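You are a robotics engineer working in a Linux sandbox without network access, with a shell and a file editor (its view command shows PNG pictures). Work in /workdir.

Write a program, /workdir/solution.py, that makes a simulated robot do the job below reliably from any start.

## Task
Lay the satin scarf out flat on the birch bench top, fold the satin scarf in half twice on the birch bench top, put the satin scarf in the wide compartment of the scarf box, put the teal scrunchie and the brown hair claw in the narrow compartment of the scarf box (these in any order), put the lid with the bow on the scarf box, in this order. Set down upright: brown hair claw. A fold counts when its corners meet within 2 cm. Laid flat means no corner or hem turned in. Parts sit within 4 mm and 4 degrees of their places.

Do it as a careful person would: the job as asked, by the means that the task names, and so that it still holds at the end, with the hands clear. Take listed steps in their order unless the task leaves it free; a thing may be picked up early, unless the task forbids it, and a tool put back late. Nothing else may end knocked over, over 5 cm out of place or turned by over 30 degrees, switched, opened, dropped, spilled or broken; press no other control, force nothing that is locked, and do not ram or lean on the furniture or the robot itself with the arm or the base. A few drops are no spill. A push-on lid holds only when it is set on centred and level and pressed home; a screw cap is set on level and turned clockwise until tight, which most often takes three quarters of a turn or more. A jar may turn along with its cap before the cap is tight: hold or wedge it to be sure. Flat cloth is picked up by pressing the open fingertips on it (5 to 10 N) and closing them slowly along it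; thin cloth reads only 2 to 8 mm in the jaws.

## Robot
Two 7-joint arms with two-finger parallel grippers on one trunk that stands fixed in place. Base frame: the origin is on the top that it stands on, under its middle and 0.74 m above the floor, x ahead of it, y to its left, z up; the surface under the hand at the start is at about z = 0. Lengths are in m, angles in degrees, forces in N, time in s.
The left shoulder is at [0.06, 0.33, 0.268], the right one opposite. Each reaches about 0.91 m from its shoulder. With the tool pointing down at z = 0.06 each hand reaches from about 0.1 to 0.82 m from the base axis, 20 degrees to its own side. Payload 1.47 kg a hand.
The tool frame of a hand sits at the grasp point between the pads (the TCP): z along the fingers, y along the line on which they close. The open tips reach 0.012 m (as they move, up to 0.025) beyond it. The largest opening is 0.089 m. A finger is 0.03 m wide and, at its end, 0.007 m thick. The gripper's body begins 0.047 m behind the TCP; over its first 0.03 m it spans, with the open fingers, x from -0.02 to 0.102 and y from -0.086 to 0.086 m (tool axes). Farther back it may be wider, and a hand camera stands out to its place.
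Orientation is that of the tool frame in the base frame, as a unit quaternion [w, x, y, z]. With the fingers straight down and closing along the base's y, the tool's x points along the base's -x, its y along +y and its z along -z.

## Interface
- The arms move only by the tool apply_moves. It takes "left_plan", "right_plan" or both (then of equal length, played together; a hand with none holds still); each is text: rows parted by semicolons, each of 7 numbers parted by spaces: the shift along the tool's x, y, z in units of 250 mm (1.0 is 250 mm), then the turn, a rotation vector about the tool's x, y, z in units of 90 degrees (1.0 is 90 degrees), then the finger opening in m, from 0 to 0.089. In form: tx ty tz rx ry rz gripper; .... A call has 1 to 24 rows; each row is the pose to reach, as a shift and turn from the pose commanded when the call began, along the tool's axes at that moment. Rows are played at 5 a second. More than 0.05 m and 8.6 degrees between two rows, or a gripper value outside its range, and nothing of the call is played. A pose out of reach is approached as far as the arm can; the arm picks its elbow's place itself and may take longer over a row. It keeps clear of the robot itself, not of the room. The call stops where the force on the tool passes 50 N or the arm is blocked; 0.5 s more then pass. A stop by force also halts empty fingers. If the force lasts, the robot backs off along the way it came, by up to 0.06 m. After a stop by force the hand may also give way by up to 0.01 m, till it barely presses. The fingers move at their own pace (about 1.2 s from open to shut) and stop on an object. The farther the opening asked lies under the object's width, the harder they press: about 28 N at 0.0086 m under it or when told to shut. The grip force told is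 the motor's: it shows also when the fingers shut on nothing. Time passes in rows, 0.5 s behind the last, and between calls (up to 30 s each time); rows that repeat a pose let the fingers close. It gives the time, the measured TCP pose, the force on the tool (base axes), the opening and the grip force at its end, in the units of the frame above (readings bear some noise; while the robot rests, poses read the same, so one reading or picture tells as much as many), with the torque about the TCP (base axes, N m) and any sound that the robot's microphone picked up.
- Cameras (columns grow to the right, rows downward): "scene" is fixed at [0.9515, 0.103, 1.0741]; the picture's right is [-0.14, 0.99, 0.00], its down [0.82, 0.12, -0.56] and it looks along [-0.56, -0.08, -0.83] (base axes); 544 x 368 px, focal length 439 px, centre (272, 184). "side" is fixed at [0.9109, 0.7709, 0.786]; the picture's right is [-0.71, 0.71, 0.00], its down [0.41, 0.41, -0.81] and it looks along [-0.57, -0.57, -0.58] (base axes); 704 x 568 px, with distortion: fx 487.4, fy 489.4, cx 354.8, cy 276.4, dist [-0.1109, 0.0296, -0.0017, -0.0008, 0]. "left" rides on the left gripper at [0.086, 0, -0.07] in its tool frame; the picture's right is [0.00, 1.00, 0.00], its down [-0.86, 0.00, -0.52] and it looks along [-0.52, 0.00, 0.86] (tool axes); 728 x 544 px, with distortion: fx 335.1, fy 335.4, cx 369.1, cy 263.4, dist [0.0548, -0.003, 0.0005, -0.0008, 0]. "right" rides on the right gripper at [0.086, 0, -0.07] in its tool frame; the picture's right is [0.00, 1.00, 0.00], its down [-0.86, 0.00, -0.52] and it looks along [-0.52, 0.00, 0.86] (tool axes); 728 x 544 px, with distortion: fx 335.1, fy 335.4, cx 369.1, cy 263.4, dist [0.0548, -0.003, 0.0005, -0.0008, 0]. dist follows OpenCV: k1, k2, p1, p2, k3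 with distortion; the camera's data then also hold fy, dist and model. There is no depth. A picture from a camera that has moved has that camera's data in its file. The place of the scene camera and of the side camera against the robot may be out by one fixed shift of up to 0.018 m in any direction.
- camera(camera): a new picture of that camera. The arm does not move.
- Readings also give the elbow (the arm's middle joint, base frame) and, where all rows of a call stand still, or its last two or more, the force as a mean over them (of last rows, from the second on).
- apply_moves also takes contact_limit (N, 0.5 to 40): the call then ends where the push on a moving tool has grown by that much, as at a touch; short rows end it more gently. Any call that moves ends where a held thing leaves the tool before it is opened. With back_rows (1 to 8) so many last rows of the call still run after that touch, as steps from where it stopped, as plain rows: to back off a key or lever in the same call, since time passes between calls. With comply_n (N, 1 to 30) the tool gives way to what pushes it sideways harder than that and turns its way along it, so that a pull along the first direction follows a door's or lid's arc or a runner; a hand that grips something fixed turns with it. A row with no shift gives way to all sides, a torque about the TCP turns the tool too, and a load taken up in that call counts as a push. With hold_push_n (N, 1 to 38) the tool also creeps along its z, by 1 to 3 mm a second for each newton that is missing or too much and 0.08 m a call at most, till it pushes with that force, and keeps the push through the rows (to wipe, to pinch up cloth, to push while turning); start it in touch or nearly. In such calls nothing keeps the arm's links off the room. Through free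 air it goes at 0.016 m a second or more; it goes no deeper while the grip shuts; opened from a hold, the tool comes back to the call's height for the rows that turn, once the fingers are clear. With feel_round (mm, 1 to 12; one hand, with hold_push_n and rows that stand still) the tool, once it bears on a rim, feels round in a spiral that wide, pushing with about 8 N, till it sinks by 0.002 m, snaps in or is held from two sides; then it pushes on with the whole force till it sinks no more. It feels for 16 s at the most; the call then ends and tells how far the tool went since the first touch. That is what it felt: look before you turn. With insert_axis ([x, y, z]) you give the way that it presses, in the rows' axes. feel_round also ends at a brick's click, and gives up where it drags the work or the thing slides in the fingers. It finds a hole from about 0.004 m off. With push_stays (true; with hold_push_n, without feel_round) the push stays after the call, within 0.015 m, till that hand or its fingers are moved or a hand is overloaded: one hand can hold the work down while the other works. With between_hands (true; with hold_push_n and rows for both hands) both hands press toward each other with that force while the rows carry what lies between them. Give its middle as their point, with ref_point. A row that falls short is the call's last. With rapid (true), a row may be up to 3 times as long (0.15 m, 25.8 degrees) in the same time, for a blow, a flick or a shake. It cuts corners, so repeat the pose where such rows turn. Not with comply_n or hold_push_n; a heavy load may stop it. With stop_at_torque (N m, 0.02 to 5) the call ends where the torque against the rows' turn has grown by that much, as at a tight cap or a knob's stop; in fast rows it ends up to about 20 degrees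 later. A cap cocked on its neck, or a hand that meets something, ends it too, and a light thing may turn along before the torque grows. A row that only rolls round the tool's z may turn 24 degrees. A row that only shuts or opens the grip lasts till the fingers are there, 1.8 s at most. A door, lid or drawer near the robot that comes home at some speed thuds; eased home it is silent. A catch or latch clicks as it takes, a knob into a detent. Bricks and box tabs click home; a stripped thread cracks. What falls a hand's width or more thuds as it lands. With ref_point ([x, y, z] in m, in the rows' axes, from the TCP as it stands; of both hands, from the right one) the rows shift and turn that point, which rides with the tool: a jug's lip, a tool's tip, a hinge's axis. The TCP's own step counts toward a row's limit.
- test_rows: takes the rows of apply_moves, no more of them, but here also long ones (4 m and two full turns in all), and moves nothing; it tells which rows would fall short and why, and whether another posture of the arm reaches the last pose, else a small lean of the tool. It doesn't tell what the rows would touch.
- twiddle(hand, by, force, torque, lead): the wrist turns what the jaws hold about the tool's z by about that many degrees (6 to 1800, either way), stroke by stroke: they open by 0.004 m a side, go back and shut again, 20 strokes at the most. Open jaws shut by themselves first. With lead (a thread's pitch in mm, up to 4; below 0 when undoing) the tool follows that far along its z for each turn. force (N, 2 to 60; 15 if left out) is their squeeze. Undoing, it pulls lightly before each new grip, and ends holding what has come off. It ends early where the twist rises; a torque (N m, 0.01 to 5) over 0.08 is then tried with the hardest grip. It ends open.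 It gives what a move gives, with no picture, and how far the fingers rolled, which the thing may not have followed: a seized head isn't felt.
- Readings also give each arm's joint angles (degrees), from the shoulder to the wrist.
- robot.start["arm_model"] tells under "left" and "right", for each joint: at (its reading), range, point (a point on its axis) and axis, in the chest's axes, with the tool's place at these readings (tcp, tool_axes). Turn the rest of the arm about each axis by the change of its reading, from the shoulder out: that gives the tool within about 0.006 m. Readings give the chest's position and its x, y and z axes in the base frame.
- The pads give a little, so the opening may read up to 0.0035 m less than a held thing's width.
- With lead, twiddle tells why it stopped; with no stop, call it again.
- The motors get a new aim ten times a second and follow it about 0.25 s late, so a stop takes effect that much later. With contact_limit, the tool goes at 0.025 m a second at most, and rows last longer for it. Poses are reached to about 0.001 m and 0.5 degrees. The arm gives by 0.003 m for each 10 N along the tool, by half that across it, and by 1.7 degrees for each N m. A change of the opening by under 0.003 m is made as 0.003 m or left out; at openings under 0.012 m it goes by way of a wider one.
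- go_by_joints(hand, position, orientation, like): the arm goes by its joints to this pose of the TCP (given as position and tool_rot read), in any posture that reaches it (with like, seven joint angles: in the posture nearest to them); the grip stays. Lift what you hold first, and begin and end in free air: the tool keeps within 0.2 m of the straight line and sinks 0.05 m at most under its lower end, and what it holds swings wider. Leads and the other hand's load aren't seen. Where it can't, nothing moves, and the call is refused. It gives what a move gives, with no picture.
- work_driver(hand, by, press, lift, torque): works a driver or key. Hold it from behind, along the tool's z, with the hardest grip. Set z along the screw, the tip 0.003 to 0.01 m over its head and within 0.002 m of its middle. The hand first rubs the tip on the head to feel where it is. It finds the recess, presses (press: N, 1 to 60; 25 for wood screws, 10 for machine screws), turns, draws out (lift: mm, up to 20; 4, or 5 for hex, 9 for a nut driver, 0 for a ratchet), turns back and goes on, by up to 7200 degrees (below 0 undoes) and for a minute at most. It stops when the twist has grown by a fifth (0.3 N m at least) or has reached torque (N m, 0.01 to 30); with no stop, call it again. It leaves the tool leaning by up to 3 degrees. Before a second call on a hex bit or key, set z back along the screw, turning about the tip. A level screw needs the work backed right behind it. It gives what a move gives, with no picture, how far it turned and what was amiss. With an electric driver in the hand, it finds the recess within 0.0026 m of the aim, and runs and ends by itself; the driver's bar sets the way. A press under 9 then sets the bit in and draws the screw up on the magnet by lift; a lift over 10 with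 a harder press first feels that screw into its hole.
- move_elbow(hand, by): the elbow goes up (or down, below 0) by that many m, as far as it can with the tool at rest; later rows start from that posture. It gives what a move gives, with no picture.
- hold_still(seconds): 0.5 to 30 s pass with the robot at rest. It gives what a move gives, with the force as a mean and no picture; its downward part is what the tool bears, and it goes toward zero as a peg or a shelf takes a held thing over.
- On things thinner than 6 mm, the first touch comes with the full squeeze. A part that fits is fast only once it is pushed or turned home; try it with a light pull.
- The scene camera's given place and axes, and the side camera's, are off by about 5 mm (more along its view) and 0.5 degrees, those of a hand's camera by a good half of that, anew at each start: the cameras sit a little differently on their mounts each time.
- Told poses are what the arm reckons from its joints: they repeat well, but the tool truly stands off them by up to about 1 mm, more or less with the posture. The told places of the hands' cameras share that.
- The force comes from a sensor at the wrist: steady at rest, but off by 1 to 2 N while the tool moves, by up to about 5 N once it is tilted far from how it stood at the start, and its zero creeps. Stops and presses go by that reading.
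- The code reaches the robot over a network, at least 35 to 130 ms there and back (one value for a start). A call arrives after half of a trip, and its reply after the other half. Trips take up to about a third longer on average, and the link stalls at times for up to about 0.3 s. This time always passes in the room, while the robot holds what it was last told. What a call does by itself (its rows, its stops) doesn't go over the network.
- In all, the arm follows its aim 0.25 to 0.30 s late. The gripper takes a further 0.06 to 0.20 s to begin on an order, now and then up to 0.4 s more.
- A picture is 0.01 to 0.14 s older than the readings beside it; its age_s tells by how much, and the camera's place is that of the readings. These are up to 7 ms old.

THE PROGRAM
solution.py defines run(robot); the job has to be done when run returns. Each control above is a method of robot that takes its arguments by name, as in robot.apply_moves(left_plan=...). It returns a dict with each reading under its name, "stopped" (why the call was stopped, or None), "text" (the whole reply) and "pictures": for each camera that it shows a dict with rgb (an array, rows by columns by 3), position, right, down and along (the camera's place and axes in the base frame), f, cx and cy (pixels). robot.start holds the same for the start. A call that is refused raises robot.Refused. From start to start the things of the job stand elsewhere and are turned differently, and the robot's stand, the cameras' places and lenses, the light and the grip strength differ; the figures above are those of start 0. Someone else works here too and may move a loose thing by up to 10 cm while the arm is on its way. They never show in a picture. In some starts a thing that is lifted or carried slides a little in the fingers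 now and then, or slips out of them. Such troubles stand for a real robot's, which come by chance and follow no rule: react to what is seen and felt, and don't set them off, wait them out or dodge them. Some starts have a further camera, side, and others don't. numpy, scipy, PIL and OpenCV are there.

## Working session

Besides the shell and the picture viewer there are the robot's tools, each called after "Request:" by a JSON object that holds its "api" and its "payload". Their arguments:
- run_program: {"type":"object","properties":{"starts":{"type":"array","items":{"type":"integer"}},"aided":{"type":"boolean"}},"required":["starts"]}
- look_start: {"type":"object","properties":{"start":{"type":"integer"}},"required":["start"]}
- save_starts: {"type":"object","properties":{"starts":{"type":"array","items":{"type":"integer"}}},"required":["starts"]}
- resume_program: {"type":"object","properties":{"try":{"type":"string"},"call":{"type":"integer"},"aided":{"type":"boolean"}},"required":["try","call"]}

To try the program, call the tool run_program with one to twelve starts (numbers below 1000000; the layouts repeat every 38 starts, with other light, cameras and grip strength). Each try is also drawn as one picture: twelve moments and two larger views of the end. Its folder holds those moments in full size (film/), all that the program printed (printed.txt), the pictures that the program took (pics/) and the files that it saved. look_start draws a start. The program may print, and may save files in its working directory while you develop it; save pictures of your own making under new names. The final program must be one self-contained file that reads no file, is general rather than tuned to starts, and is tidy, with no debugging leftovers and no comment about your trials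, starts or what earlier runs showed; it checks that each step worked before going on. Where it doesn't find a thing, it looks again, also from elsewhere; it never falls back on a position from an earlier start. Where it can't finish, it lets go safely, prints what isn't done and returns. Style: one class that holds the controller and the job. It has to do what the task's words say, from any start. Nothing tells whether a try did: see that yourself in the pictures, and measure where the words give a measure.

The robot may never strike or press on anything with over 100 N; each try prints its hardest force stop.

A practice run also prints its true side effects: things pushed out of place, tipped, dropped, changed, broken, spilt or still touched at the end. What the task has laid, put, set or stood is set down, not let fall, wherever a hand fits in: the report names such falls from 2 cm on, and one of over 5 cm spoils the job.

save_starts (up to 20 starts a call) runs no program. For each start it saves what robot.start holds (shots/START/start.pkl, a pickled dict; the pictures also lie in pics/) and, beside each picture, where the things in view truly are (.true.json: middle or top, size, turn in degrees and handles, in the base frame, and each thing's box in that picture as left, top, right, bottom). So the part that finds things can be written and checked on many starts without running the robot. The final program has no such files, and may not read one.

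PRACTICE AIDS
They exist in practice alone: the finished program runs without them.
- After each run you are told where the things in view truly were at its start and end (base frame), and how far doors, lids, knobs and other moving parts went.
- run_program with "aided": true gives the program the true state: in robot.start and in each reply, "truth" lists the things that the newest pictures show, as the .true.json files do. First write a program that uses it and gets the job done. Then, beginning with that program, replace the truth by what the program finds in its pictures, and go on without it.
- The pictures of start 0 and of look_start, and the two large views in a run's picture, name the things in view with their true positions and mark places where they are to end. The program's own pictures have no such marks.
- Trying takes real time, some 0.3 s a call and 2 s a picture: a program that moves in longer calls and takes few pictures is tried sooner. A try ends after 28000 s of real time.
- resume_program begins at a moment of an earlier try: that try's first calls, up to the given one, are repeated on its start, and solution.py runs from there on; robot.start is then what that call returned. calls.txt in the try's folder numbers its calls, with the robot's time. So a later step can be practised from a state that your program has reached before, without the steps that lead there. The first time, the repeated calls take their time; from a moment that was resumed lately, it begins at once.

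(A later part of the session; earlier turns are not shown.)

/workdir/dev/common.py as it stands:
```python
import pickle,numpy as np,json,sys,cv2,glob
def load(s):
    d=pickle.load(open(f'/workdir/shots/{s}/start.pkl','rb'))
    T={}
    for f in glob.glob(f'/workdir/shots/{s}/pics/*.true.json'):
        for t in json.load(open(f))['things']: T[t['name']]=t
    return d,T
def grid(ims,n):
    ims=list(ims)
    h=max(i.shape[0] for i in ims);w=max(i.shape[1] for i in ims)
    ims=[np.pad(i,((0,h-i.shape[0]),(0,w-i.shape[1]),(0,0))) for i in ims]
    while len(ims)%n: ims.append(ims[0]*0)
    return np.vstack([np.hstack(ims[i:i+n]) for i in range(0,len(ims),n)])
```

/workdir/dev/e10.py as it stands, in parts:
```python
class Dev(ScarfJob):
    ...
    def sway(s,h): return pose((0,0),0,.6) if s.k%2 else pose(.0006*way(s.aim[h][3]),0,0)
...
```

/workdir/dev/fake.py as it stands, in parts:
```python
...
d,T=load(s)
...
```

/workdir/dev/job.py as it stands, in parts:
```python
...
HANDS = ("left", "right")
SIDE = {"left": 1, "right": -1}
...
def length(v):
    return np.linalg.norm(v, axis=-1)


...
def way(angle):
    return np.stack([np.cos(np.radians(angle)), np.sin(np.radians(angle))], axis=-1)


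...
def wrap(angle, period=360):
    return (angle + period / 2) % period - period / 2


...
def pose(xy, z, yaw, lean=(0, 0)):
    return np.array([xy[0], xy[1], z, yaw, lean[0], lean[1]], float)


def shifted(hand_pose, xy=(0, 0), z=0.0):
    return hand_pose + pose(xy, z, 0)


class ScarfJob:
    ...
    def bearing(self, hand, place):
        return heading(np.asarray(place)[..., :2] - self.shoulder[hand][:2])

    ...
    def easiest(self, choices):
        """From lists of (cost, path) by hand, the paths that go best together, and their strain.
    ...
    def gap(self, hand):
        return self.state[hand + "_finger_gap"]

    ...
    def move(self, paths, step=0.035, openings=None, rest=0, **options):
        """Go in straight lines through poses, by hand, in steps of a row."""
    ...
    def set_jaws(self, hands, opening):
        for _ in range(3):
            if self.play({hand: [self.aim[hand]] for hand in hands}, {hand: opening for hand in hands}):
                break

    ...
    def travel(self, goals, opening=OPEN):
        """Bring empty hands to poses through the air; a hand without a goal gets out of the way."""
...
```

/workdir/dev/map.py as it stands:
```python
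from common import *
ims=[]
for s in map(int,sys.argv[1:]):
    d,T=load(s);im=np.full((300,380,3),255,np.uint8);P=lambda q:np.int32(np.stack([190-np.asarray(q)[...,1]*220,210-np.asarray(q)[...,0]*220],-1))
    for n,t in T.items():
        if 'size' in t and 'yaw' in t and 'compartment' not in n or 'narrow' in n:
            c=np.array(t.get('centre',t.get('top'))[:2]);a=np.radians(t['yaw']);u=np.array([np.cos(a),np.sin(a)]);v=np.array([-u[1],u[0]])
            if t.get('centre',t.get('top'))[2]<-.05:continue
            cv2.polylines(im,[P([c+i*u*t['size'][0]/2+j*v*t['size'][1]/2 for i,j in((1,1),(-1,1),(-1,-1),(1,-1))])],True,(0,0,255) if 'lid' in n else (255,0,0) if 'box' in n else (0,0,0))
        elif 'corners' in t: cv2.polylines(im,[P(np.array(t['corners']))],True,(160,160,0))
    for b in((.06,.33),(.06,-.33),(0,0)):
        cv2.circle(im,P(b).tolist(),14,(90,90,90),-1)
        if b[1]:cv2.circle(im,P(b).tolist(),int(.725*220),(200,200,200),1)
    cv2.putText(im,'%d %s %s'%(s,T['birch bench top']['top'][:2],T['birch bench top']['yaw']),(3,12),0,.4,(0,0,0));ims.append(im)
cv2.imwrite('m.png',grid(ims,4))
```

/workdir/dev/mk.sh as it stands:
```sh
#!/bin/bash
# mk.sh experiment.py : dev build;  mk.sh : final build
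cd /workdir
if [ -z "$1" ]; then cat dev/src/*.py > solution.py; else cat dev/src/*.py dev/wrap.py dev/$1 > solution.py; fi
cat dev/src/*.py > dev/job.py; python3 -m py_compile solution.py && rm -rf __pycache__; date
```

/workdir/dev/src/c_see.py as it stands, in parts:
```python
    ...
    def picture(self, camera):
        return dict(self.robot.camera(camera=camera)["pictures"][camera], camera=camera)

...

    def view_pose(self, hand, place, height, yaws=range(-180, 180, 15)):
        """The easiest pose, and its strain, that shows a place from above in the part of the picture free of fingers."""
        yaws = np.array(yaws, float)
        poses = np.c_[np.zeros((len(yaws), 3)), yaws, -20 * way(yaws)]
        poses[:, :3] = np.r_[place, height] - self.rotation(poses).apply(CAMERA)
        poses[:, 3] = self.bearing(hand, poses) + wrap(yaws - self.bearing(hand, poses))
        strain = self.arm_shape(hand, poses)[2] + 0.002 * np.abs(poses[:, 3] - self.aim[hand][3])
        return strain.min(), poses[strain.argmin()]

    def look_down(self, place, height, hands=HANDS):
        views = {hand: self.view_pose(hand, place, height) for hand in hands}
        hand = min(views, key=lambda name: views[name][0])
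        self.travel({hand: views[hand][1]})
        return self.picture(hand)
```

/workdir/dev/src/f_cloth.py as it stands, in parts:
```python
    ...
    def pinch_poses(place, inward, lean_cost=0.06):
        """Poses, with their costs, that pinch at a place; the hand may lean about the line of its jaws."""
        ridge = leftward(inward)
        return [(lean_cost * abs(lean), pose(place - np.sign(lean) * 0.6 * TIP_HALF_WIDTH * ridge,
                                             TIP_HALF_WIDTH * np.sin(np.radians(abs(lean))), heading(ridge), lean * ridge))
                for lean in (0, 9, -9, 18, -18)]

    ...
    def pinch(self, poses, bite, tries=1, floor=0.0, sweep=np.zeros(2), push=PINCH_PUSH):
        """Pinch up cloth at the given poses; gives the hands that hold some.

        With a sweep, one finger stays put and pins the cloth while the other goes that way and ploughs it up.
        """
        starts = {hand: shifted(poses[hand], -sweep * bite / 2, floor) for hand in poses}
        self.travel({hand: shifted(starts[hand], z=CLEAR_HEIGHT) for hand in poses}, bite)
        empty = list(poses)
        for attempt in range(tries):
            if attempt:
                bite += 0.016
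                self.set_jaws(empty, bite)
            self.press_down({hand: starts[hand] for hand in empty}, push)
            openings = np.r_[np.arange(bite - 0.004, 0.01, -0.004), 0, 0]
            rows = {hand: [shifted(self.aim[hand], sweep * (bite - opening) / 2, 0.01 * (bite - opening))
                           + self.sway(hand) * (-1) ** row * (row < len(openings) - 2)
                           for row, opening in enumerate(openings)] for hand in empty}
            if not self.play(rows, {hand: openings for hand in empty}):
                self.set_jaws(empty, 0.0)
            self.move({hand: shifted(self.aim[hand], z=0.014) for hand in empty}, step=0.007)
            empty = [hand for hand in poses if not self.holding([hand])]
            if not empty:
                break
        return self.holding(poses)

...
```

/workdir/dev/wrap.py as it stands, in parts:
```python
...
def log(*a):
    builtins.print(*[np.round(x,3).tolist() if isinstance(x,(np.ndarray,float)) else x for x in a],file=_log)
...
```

View /workdir/dev/m.png

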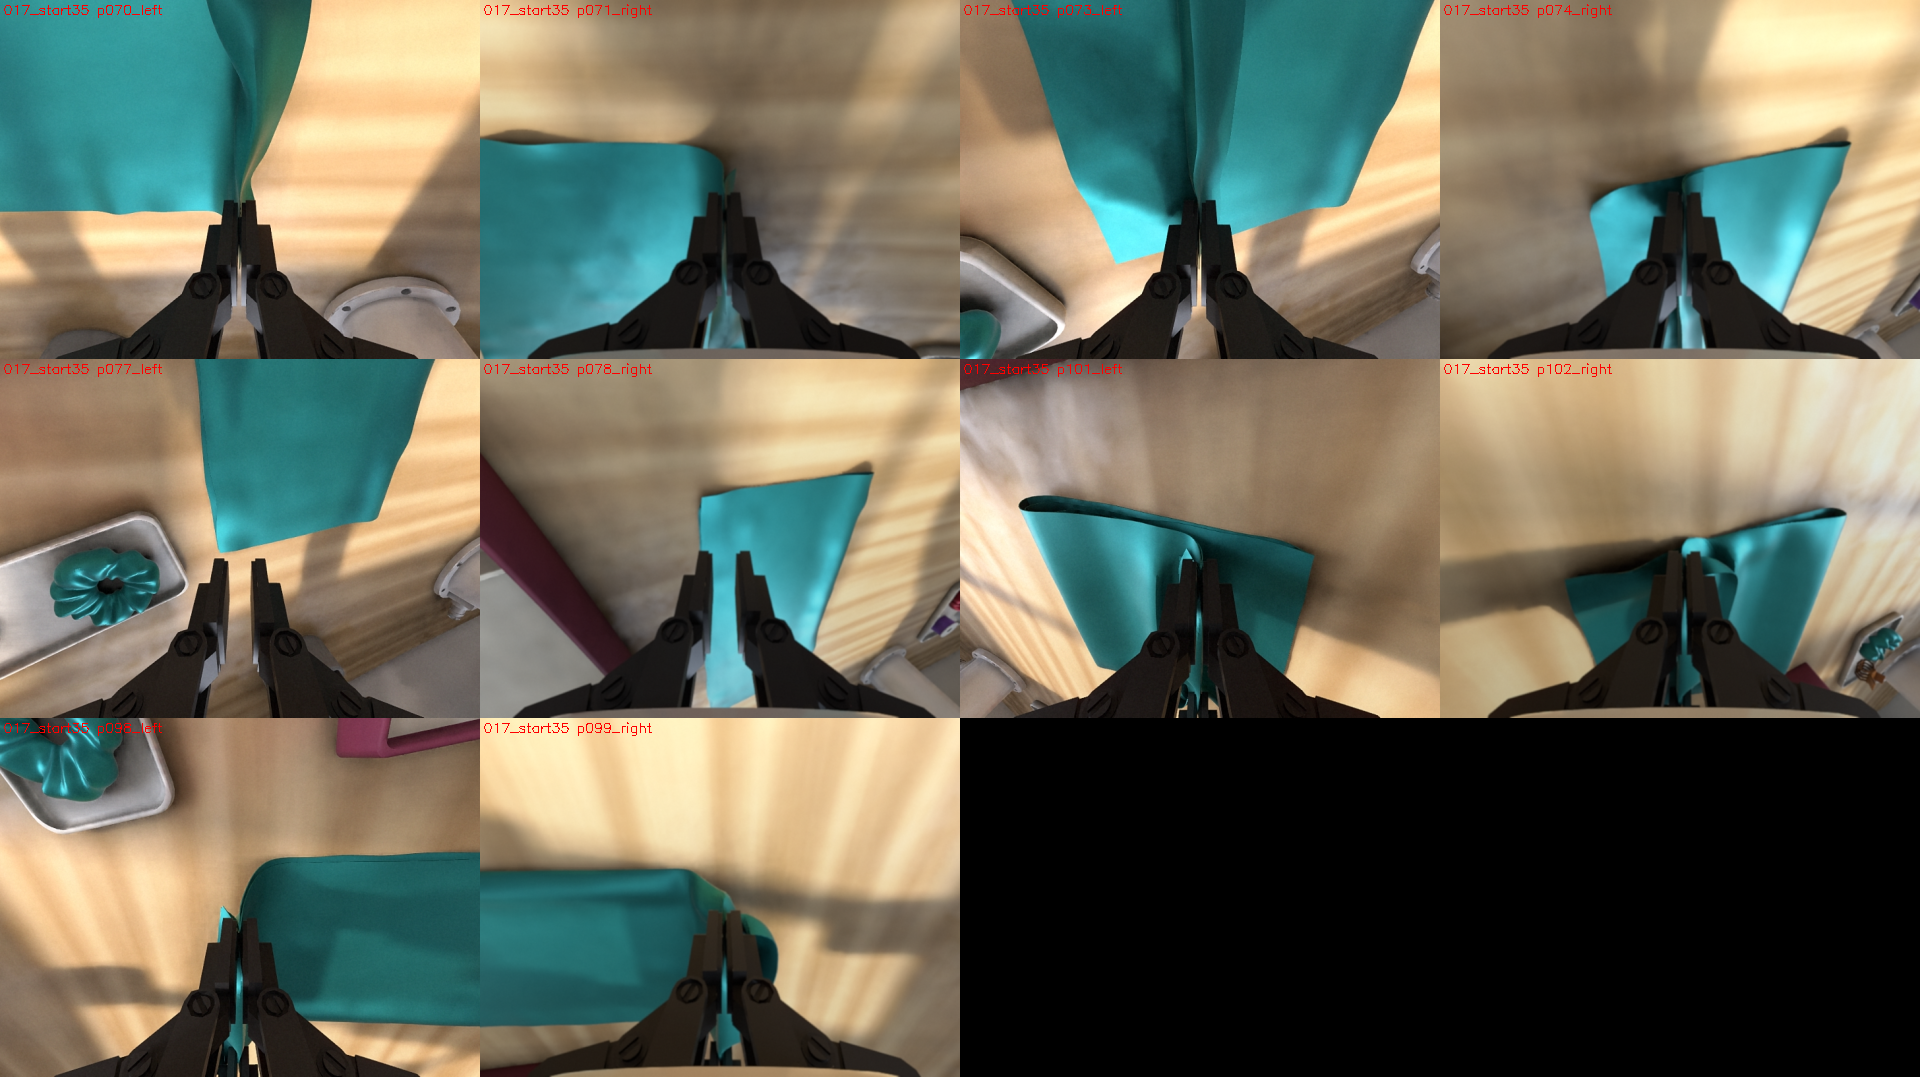

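```bash
cd /workdir/dev; sed -i "s/'%d %s %s'%(s,T\['birch bench top'\]\['top'\]\[:2\],T\['birch bench top'\]\['yaw'\])/'%d %s'%(s,list(T.get('birch bench top',{}).values())[1::2])/" map.py; python3 map.py 12 14 17 21 22 23 24 26 34 36 0 5 7 8 16 1 && echo ok
```

```text
ok
```

View /workdir/dev/m.png

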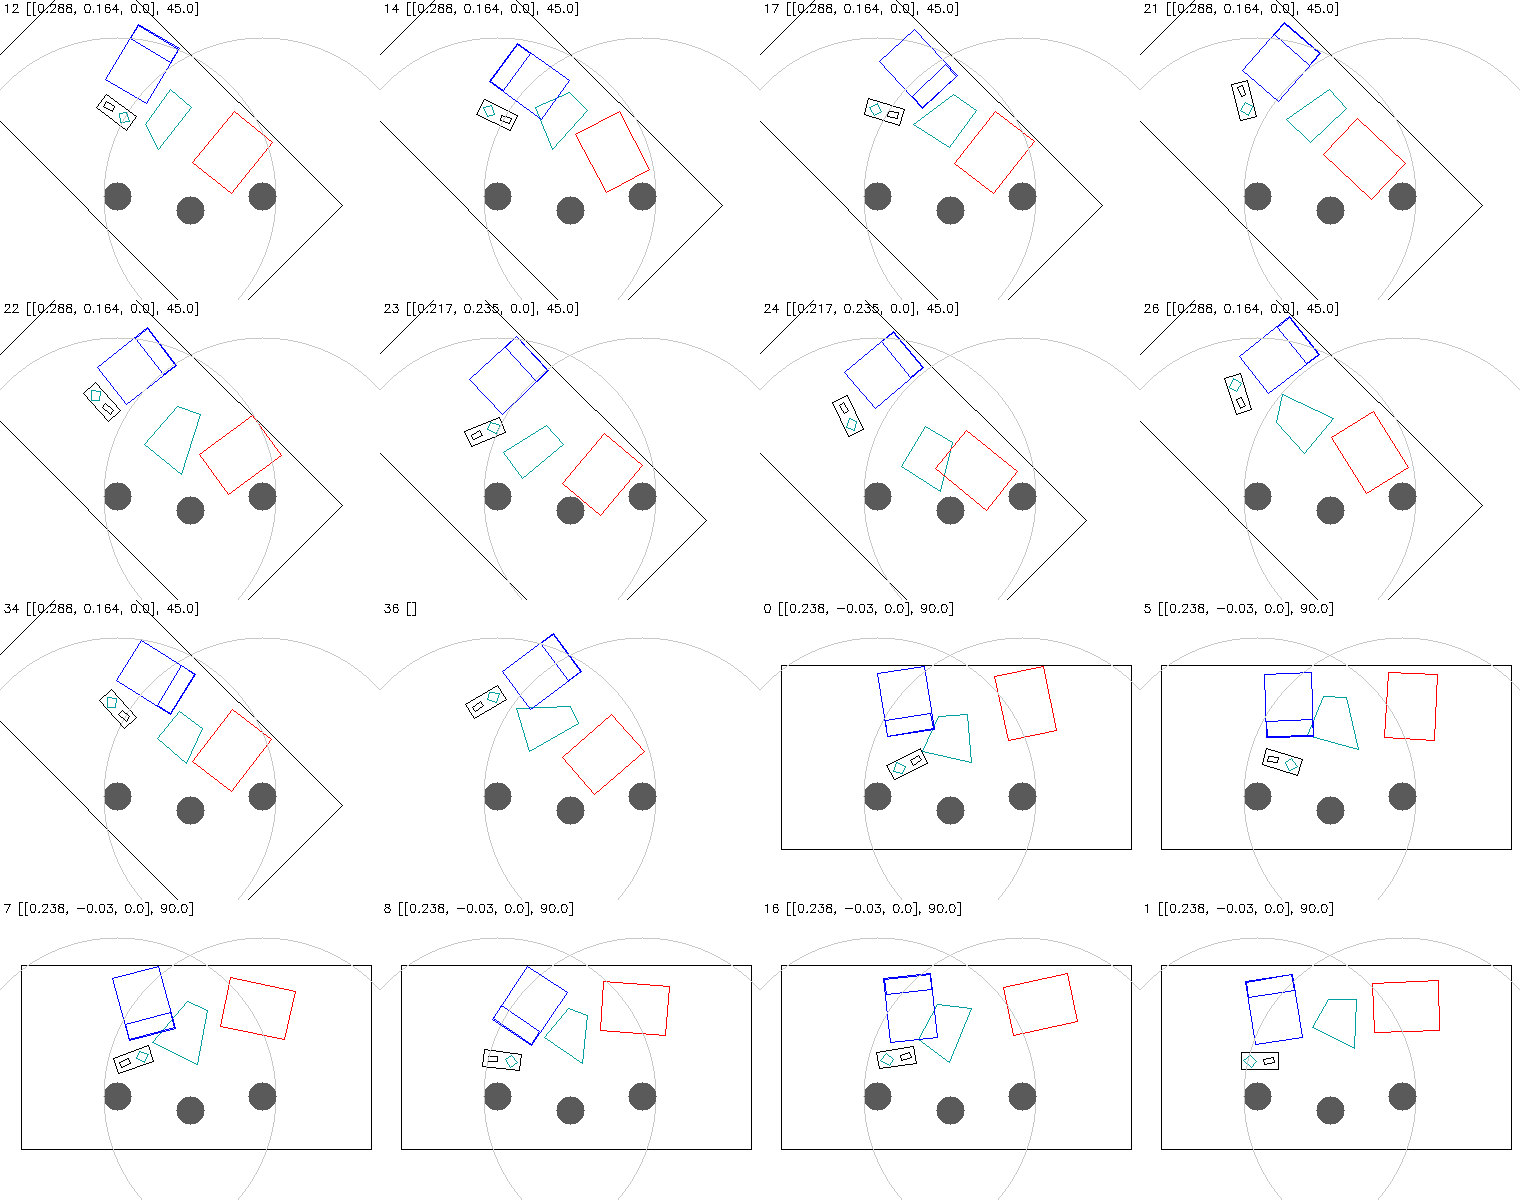

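```bash
cd /workdir/dev; python3 - <<'E'
s=open('src/c_see.py').read()
s=s.replace("yaws=range(-180, 180, 15)):","yaws=range(-180, 180, 15), lean=20):").replace("-20 * way(yaws)","-lean * way(yaws)")
open('src/c_see.py','w').write(s)
s=open('src/f_cloth.py').read()
s=s.replace("self.sway(hand) * (-1) ** row * (row < len(openings) - 2)","pose((0, 0), 0, 0.6 * (-1) ** row * (opening > 0))")
open('src/f_cloth.py','w').write(s)
E
cat > e11.py <<'E'

class Dev(ScarfJob): pass
def main(robot,start):
    j=Dev(robot);T=robot.T;L='left'
    def pic(h,tag): j.picture(h);log('TAG',robot.n,tag)
    j.travel({h:j.view_pose(h,(.36,.36*SIDE[h]),.6,[0],30)[1] for h in HANDS});pic(L,'sl');pic('right','sr')
    j.travel({'right':j.view_pose('right',(.38,-.08),.6,[60],30)[1]});pic('right','sc')
    B=np.array(T['scarf box']['centre'][:2]);b=j.bearing(L,B)
    for a in(-1,1):
        j.travel({L:j.view_pose(L,B,.34,b+a*np.array([60,75,90]))[1]});pic(L,'box')
    def xy(n): return np.array(T[n].get('centre',T[n].get('top'))[:2])
    for n,k,op in(('brown hair claw',1,.05),('teal scrunchie',-1,.085)):
        j.look_down(xy(n),.2,[L]);log('TAG',robot.n,'item')
        w=T['narrow compartment of the scarf box'];goal=np.array(w['top'][:2])+k*.045*way(w['yaw']);opts=[]
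        for y in([T[n]['yaw']] if k>0 else range(0,180,30)):
            y2=y+wrap(w['yaw']+90-y,180)
            for ln in(0,-10,10,-20,20):
                a=pose(xy(n),.009+.012*abs(np.sin(np.radians(ln))),y,ln*way(y));g=pose(goal,a[2]+.001,y2,ln*way(y2));opts.append((.1*abs(ln),np.array([a,shifted(a,z=.05),shifted(g,z=.05),g])))
        c,P=j.easiest({L:opts});P=P[L];log('plan',float(c),P[0,3:],P[-1,3:])
        j.travel({L:shifted(P[0],z=.076)},op);pic(L,'hover');j.move({L:P[0]});j.set_jaws([L],0);j.move({L:P[1]});pic(L,'held');j.move({L:P[2]});pic(L,'over');log('gap',j.gap(L));j.move({L:P[3]},step=.015);j.set_jaws([L],op-.012);j.move({L:P[2]})
        j.look_down(goal,.2,[L]);log('TAG',robot.n,'placed')
    lid='scarf box lid'
    def carry(h,goal,gy,z):
        j.look_down(xy(lid),.32,[h]);log('TAG',robot.n,'lid');y=T[lid]['yaw'];y2=y+wrap(gy-y,180)
        c,P=j.easiest({h:[(0,np.array([pose(xy(lid),.018,y),pose(xy(lid),z+.04,y),pose(goal,z+.04,y2),pose(goal,z,y2)]))]});P=P[h];log('plan',float(c))
        j.travel({h:shifted(P[0],z=.07)},.05);j.move({h:P[0]});j.set_jaws([h],0);pic(h,'lid grip');j.move({h:P[1:3]});pic(h,'lid over');j.move({h:shifted(P[3],z=-.002)},step=.005,contact_limit=5);pic(h,'lid down');j.set_jaws([h],.05)
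    if length(xy(lid)-j.shoulder[L][:2])>.7:
        p=j.easiest({L:j.pinch_poses(xy('satin scarf')-(0,.02),way(0))})[1];j.pinch(p,.05);j.move({L:[shifted(p[L],z=.35),pose((.3,.6),.35,p[L][3]),pose((.3,.62),.2,p[L][3]),pose((.5,.62),.03,p[L][3])]},step=.048);j.set_jaws([L],.05)
        carry('right',(.42,-.1),T['scarf box']['yaw'],.018)
    j.look_down(B,.34,[L]);log('TAG',robot.n,'box')
    carry(L,xy('scarf box'),T['scarf box']['yaw'],.046);j.look_down(B,.34,[L]);log('TAG',robot.n,'done',T[lid],T['scarf box'])
E
./mk.sh e11.py; for s in 3 21; do python3 fake.py $s | grep -vE '^(TAG|   !)'|cut -c1-150|tr '\n' ' '; done
```

```text
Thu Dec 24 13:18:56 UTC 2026
plan 16.887 [51.0, -12.586, -15.543] [0.0, -20.0, -0.0] gap 0.002 plan 2.295 [0.0, 20.0, 0.0] [0.0, 20.0, 0.0] gap 0.002 CRASH Traceback (most recent call last):   File "/workdir/solution.py", line 692, in run     try: main(spy,start)          ~~~~^^^^^^^^^^^   File "/workdir/solution.py", line 722, in main     p=j.easiest({L:j.pinch_poses(xy('satin scarf')-(0,.02),way(0))})[1];j.pinch(p,.05);j.move({L:[shifted(p[L],z=.35),pose((.3,.6),.35,p[L][3]),pose((                                                                         ~~~~~~~^^^^^^^   File "/workdir/solution.py", line 473, in pinch     self.travel({hand: shifted(starts[hand], z=CLEAR_HEIGHT) for hand in poses}, bite)     ~~~~~~~~~~~^^^^^^^^^^^^^^^^^^^^^^^^^^^^^^^^^^^^^^^^^^^^^^^^^^^^^^^^^^^^^^^^^^^^^^^   File "/workdir/solution.py", line 282, in travel     routes = {hand: self.route(hand, goals[hand]) for hand in HANDS}                     ~~~~~~~~~~^^^^^^^^^^^^^^^^^^^   File "/workdir/solution.py", line 268, in route     count = max(length(goal[:3] - raised[:3]) / 0.075, (abs(goal[3] - start[3]) + length(goal[4:] - start[4:])) / 22)                        ~~~~~~~~~^~~~~~~~~~~~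 ValueError: operands could not be broadcast together with shapes (1,6) (3,)   END t=37 wall=0 crash plan 1.708 [23.0, -9.205, -3.907] [-41.0, -7.547, 6.561] gap 0.002 plan 0.724 [-60.0, 0.0, 0.0] [-41.0, 0.0, 0.0] gap 0.002 plan 0.434 END t=49 wall=0 
```

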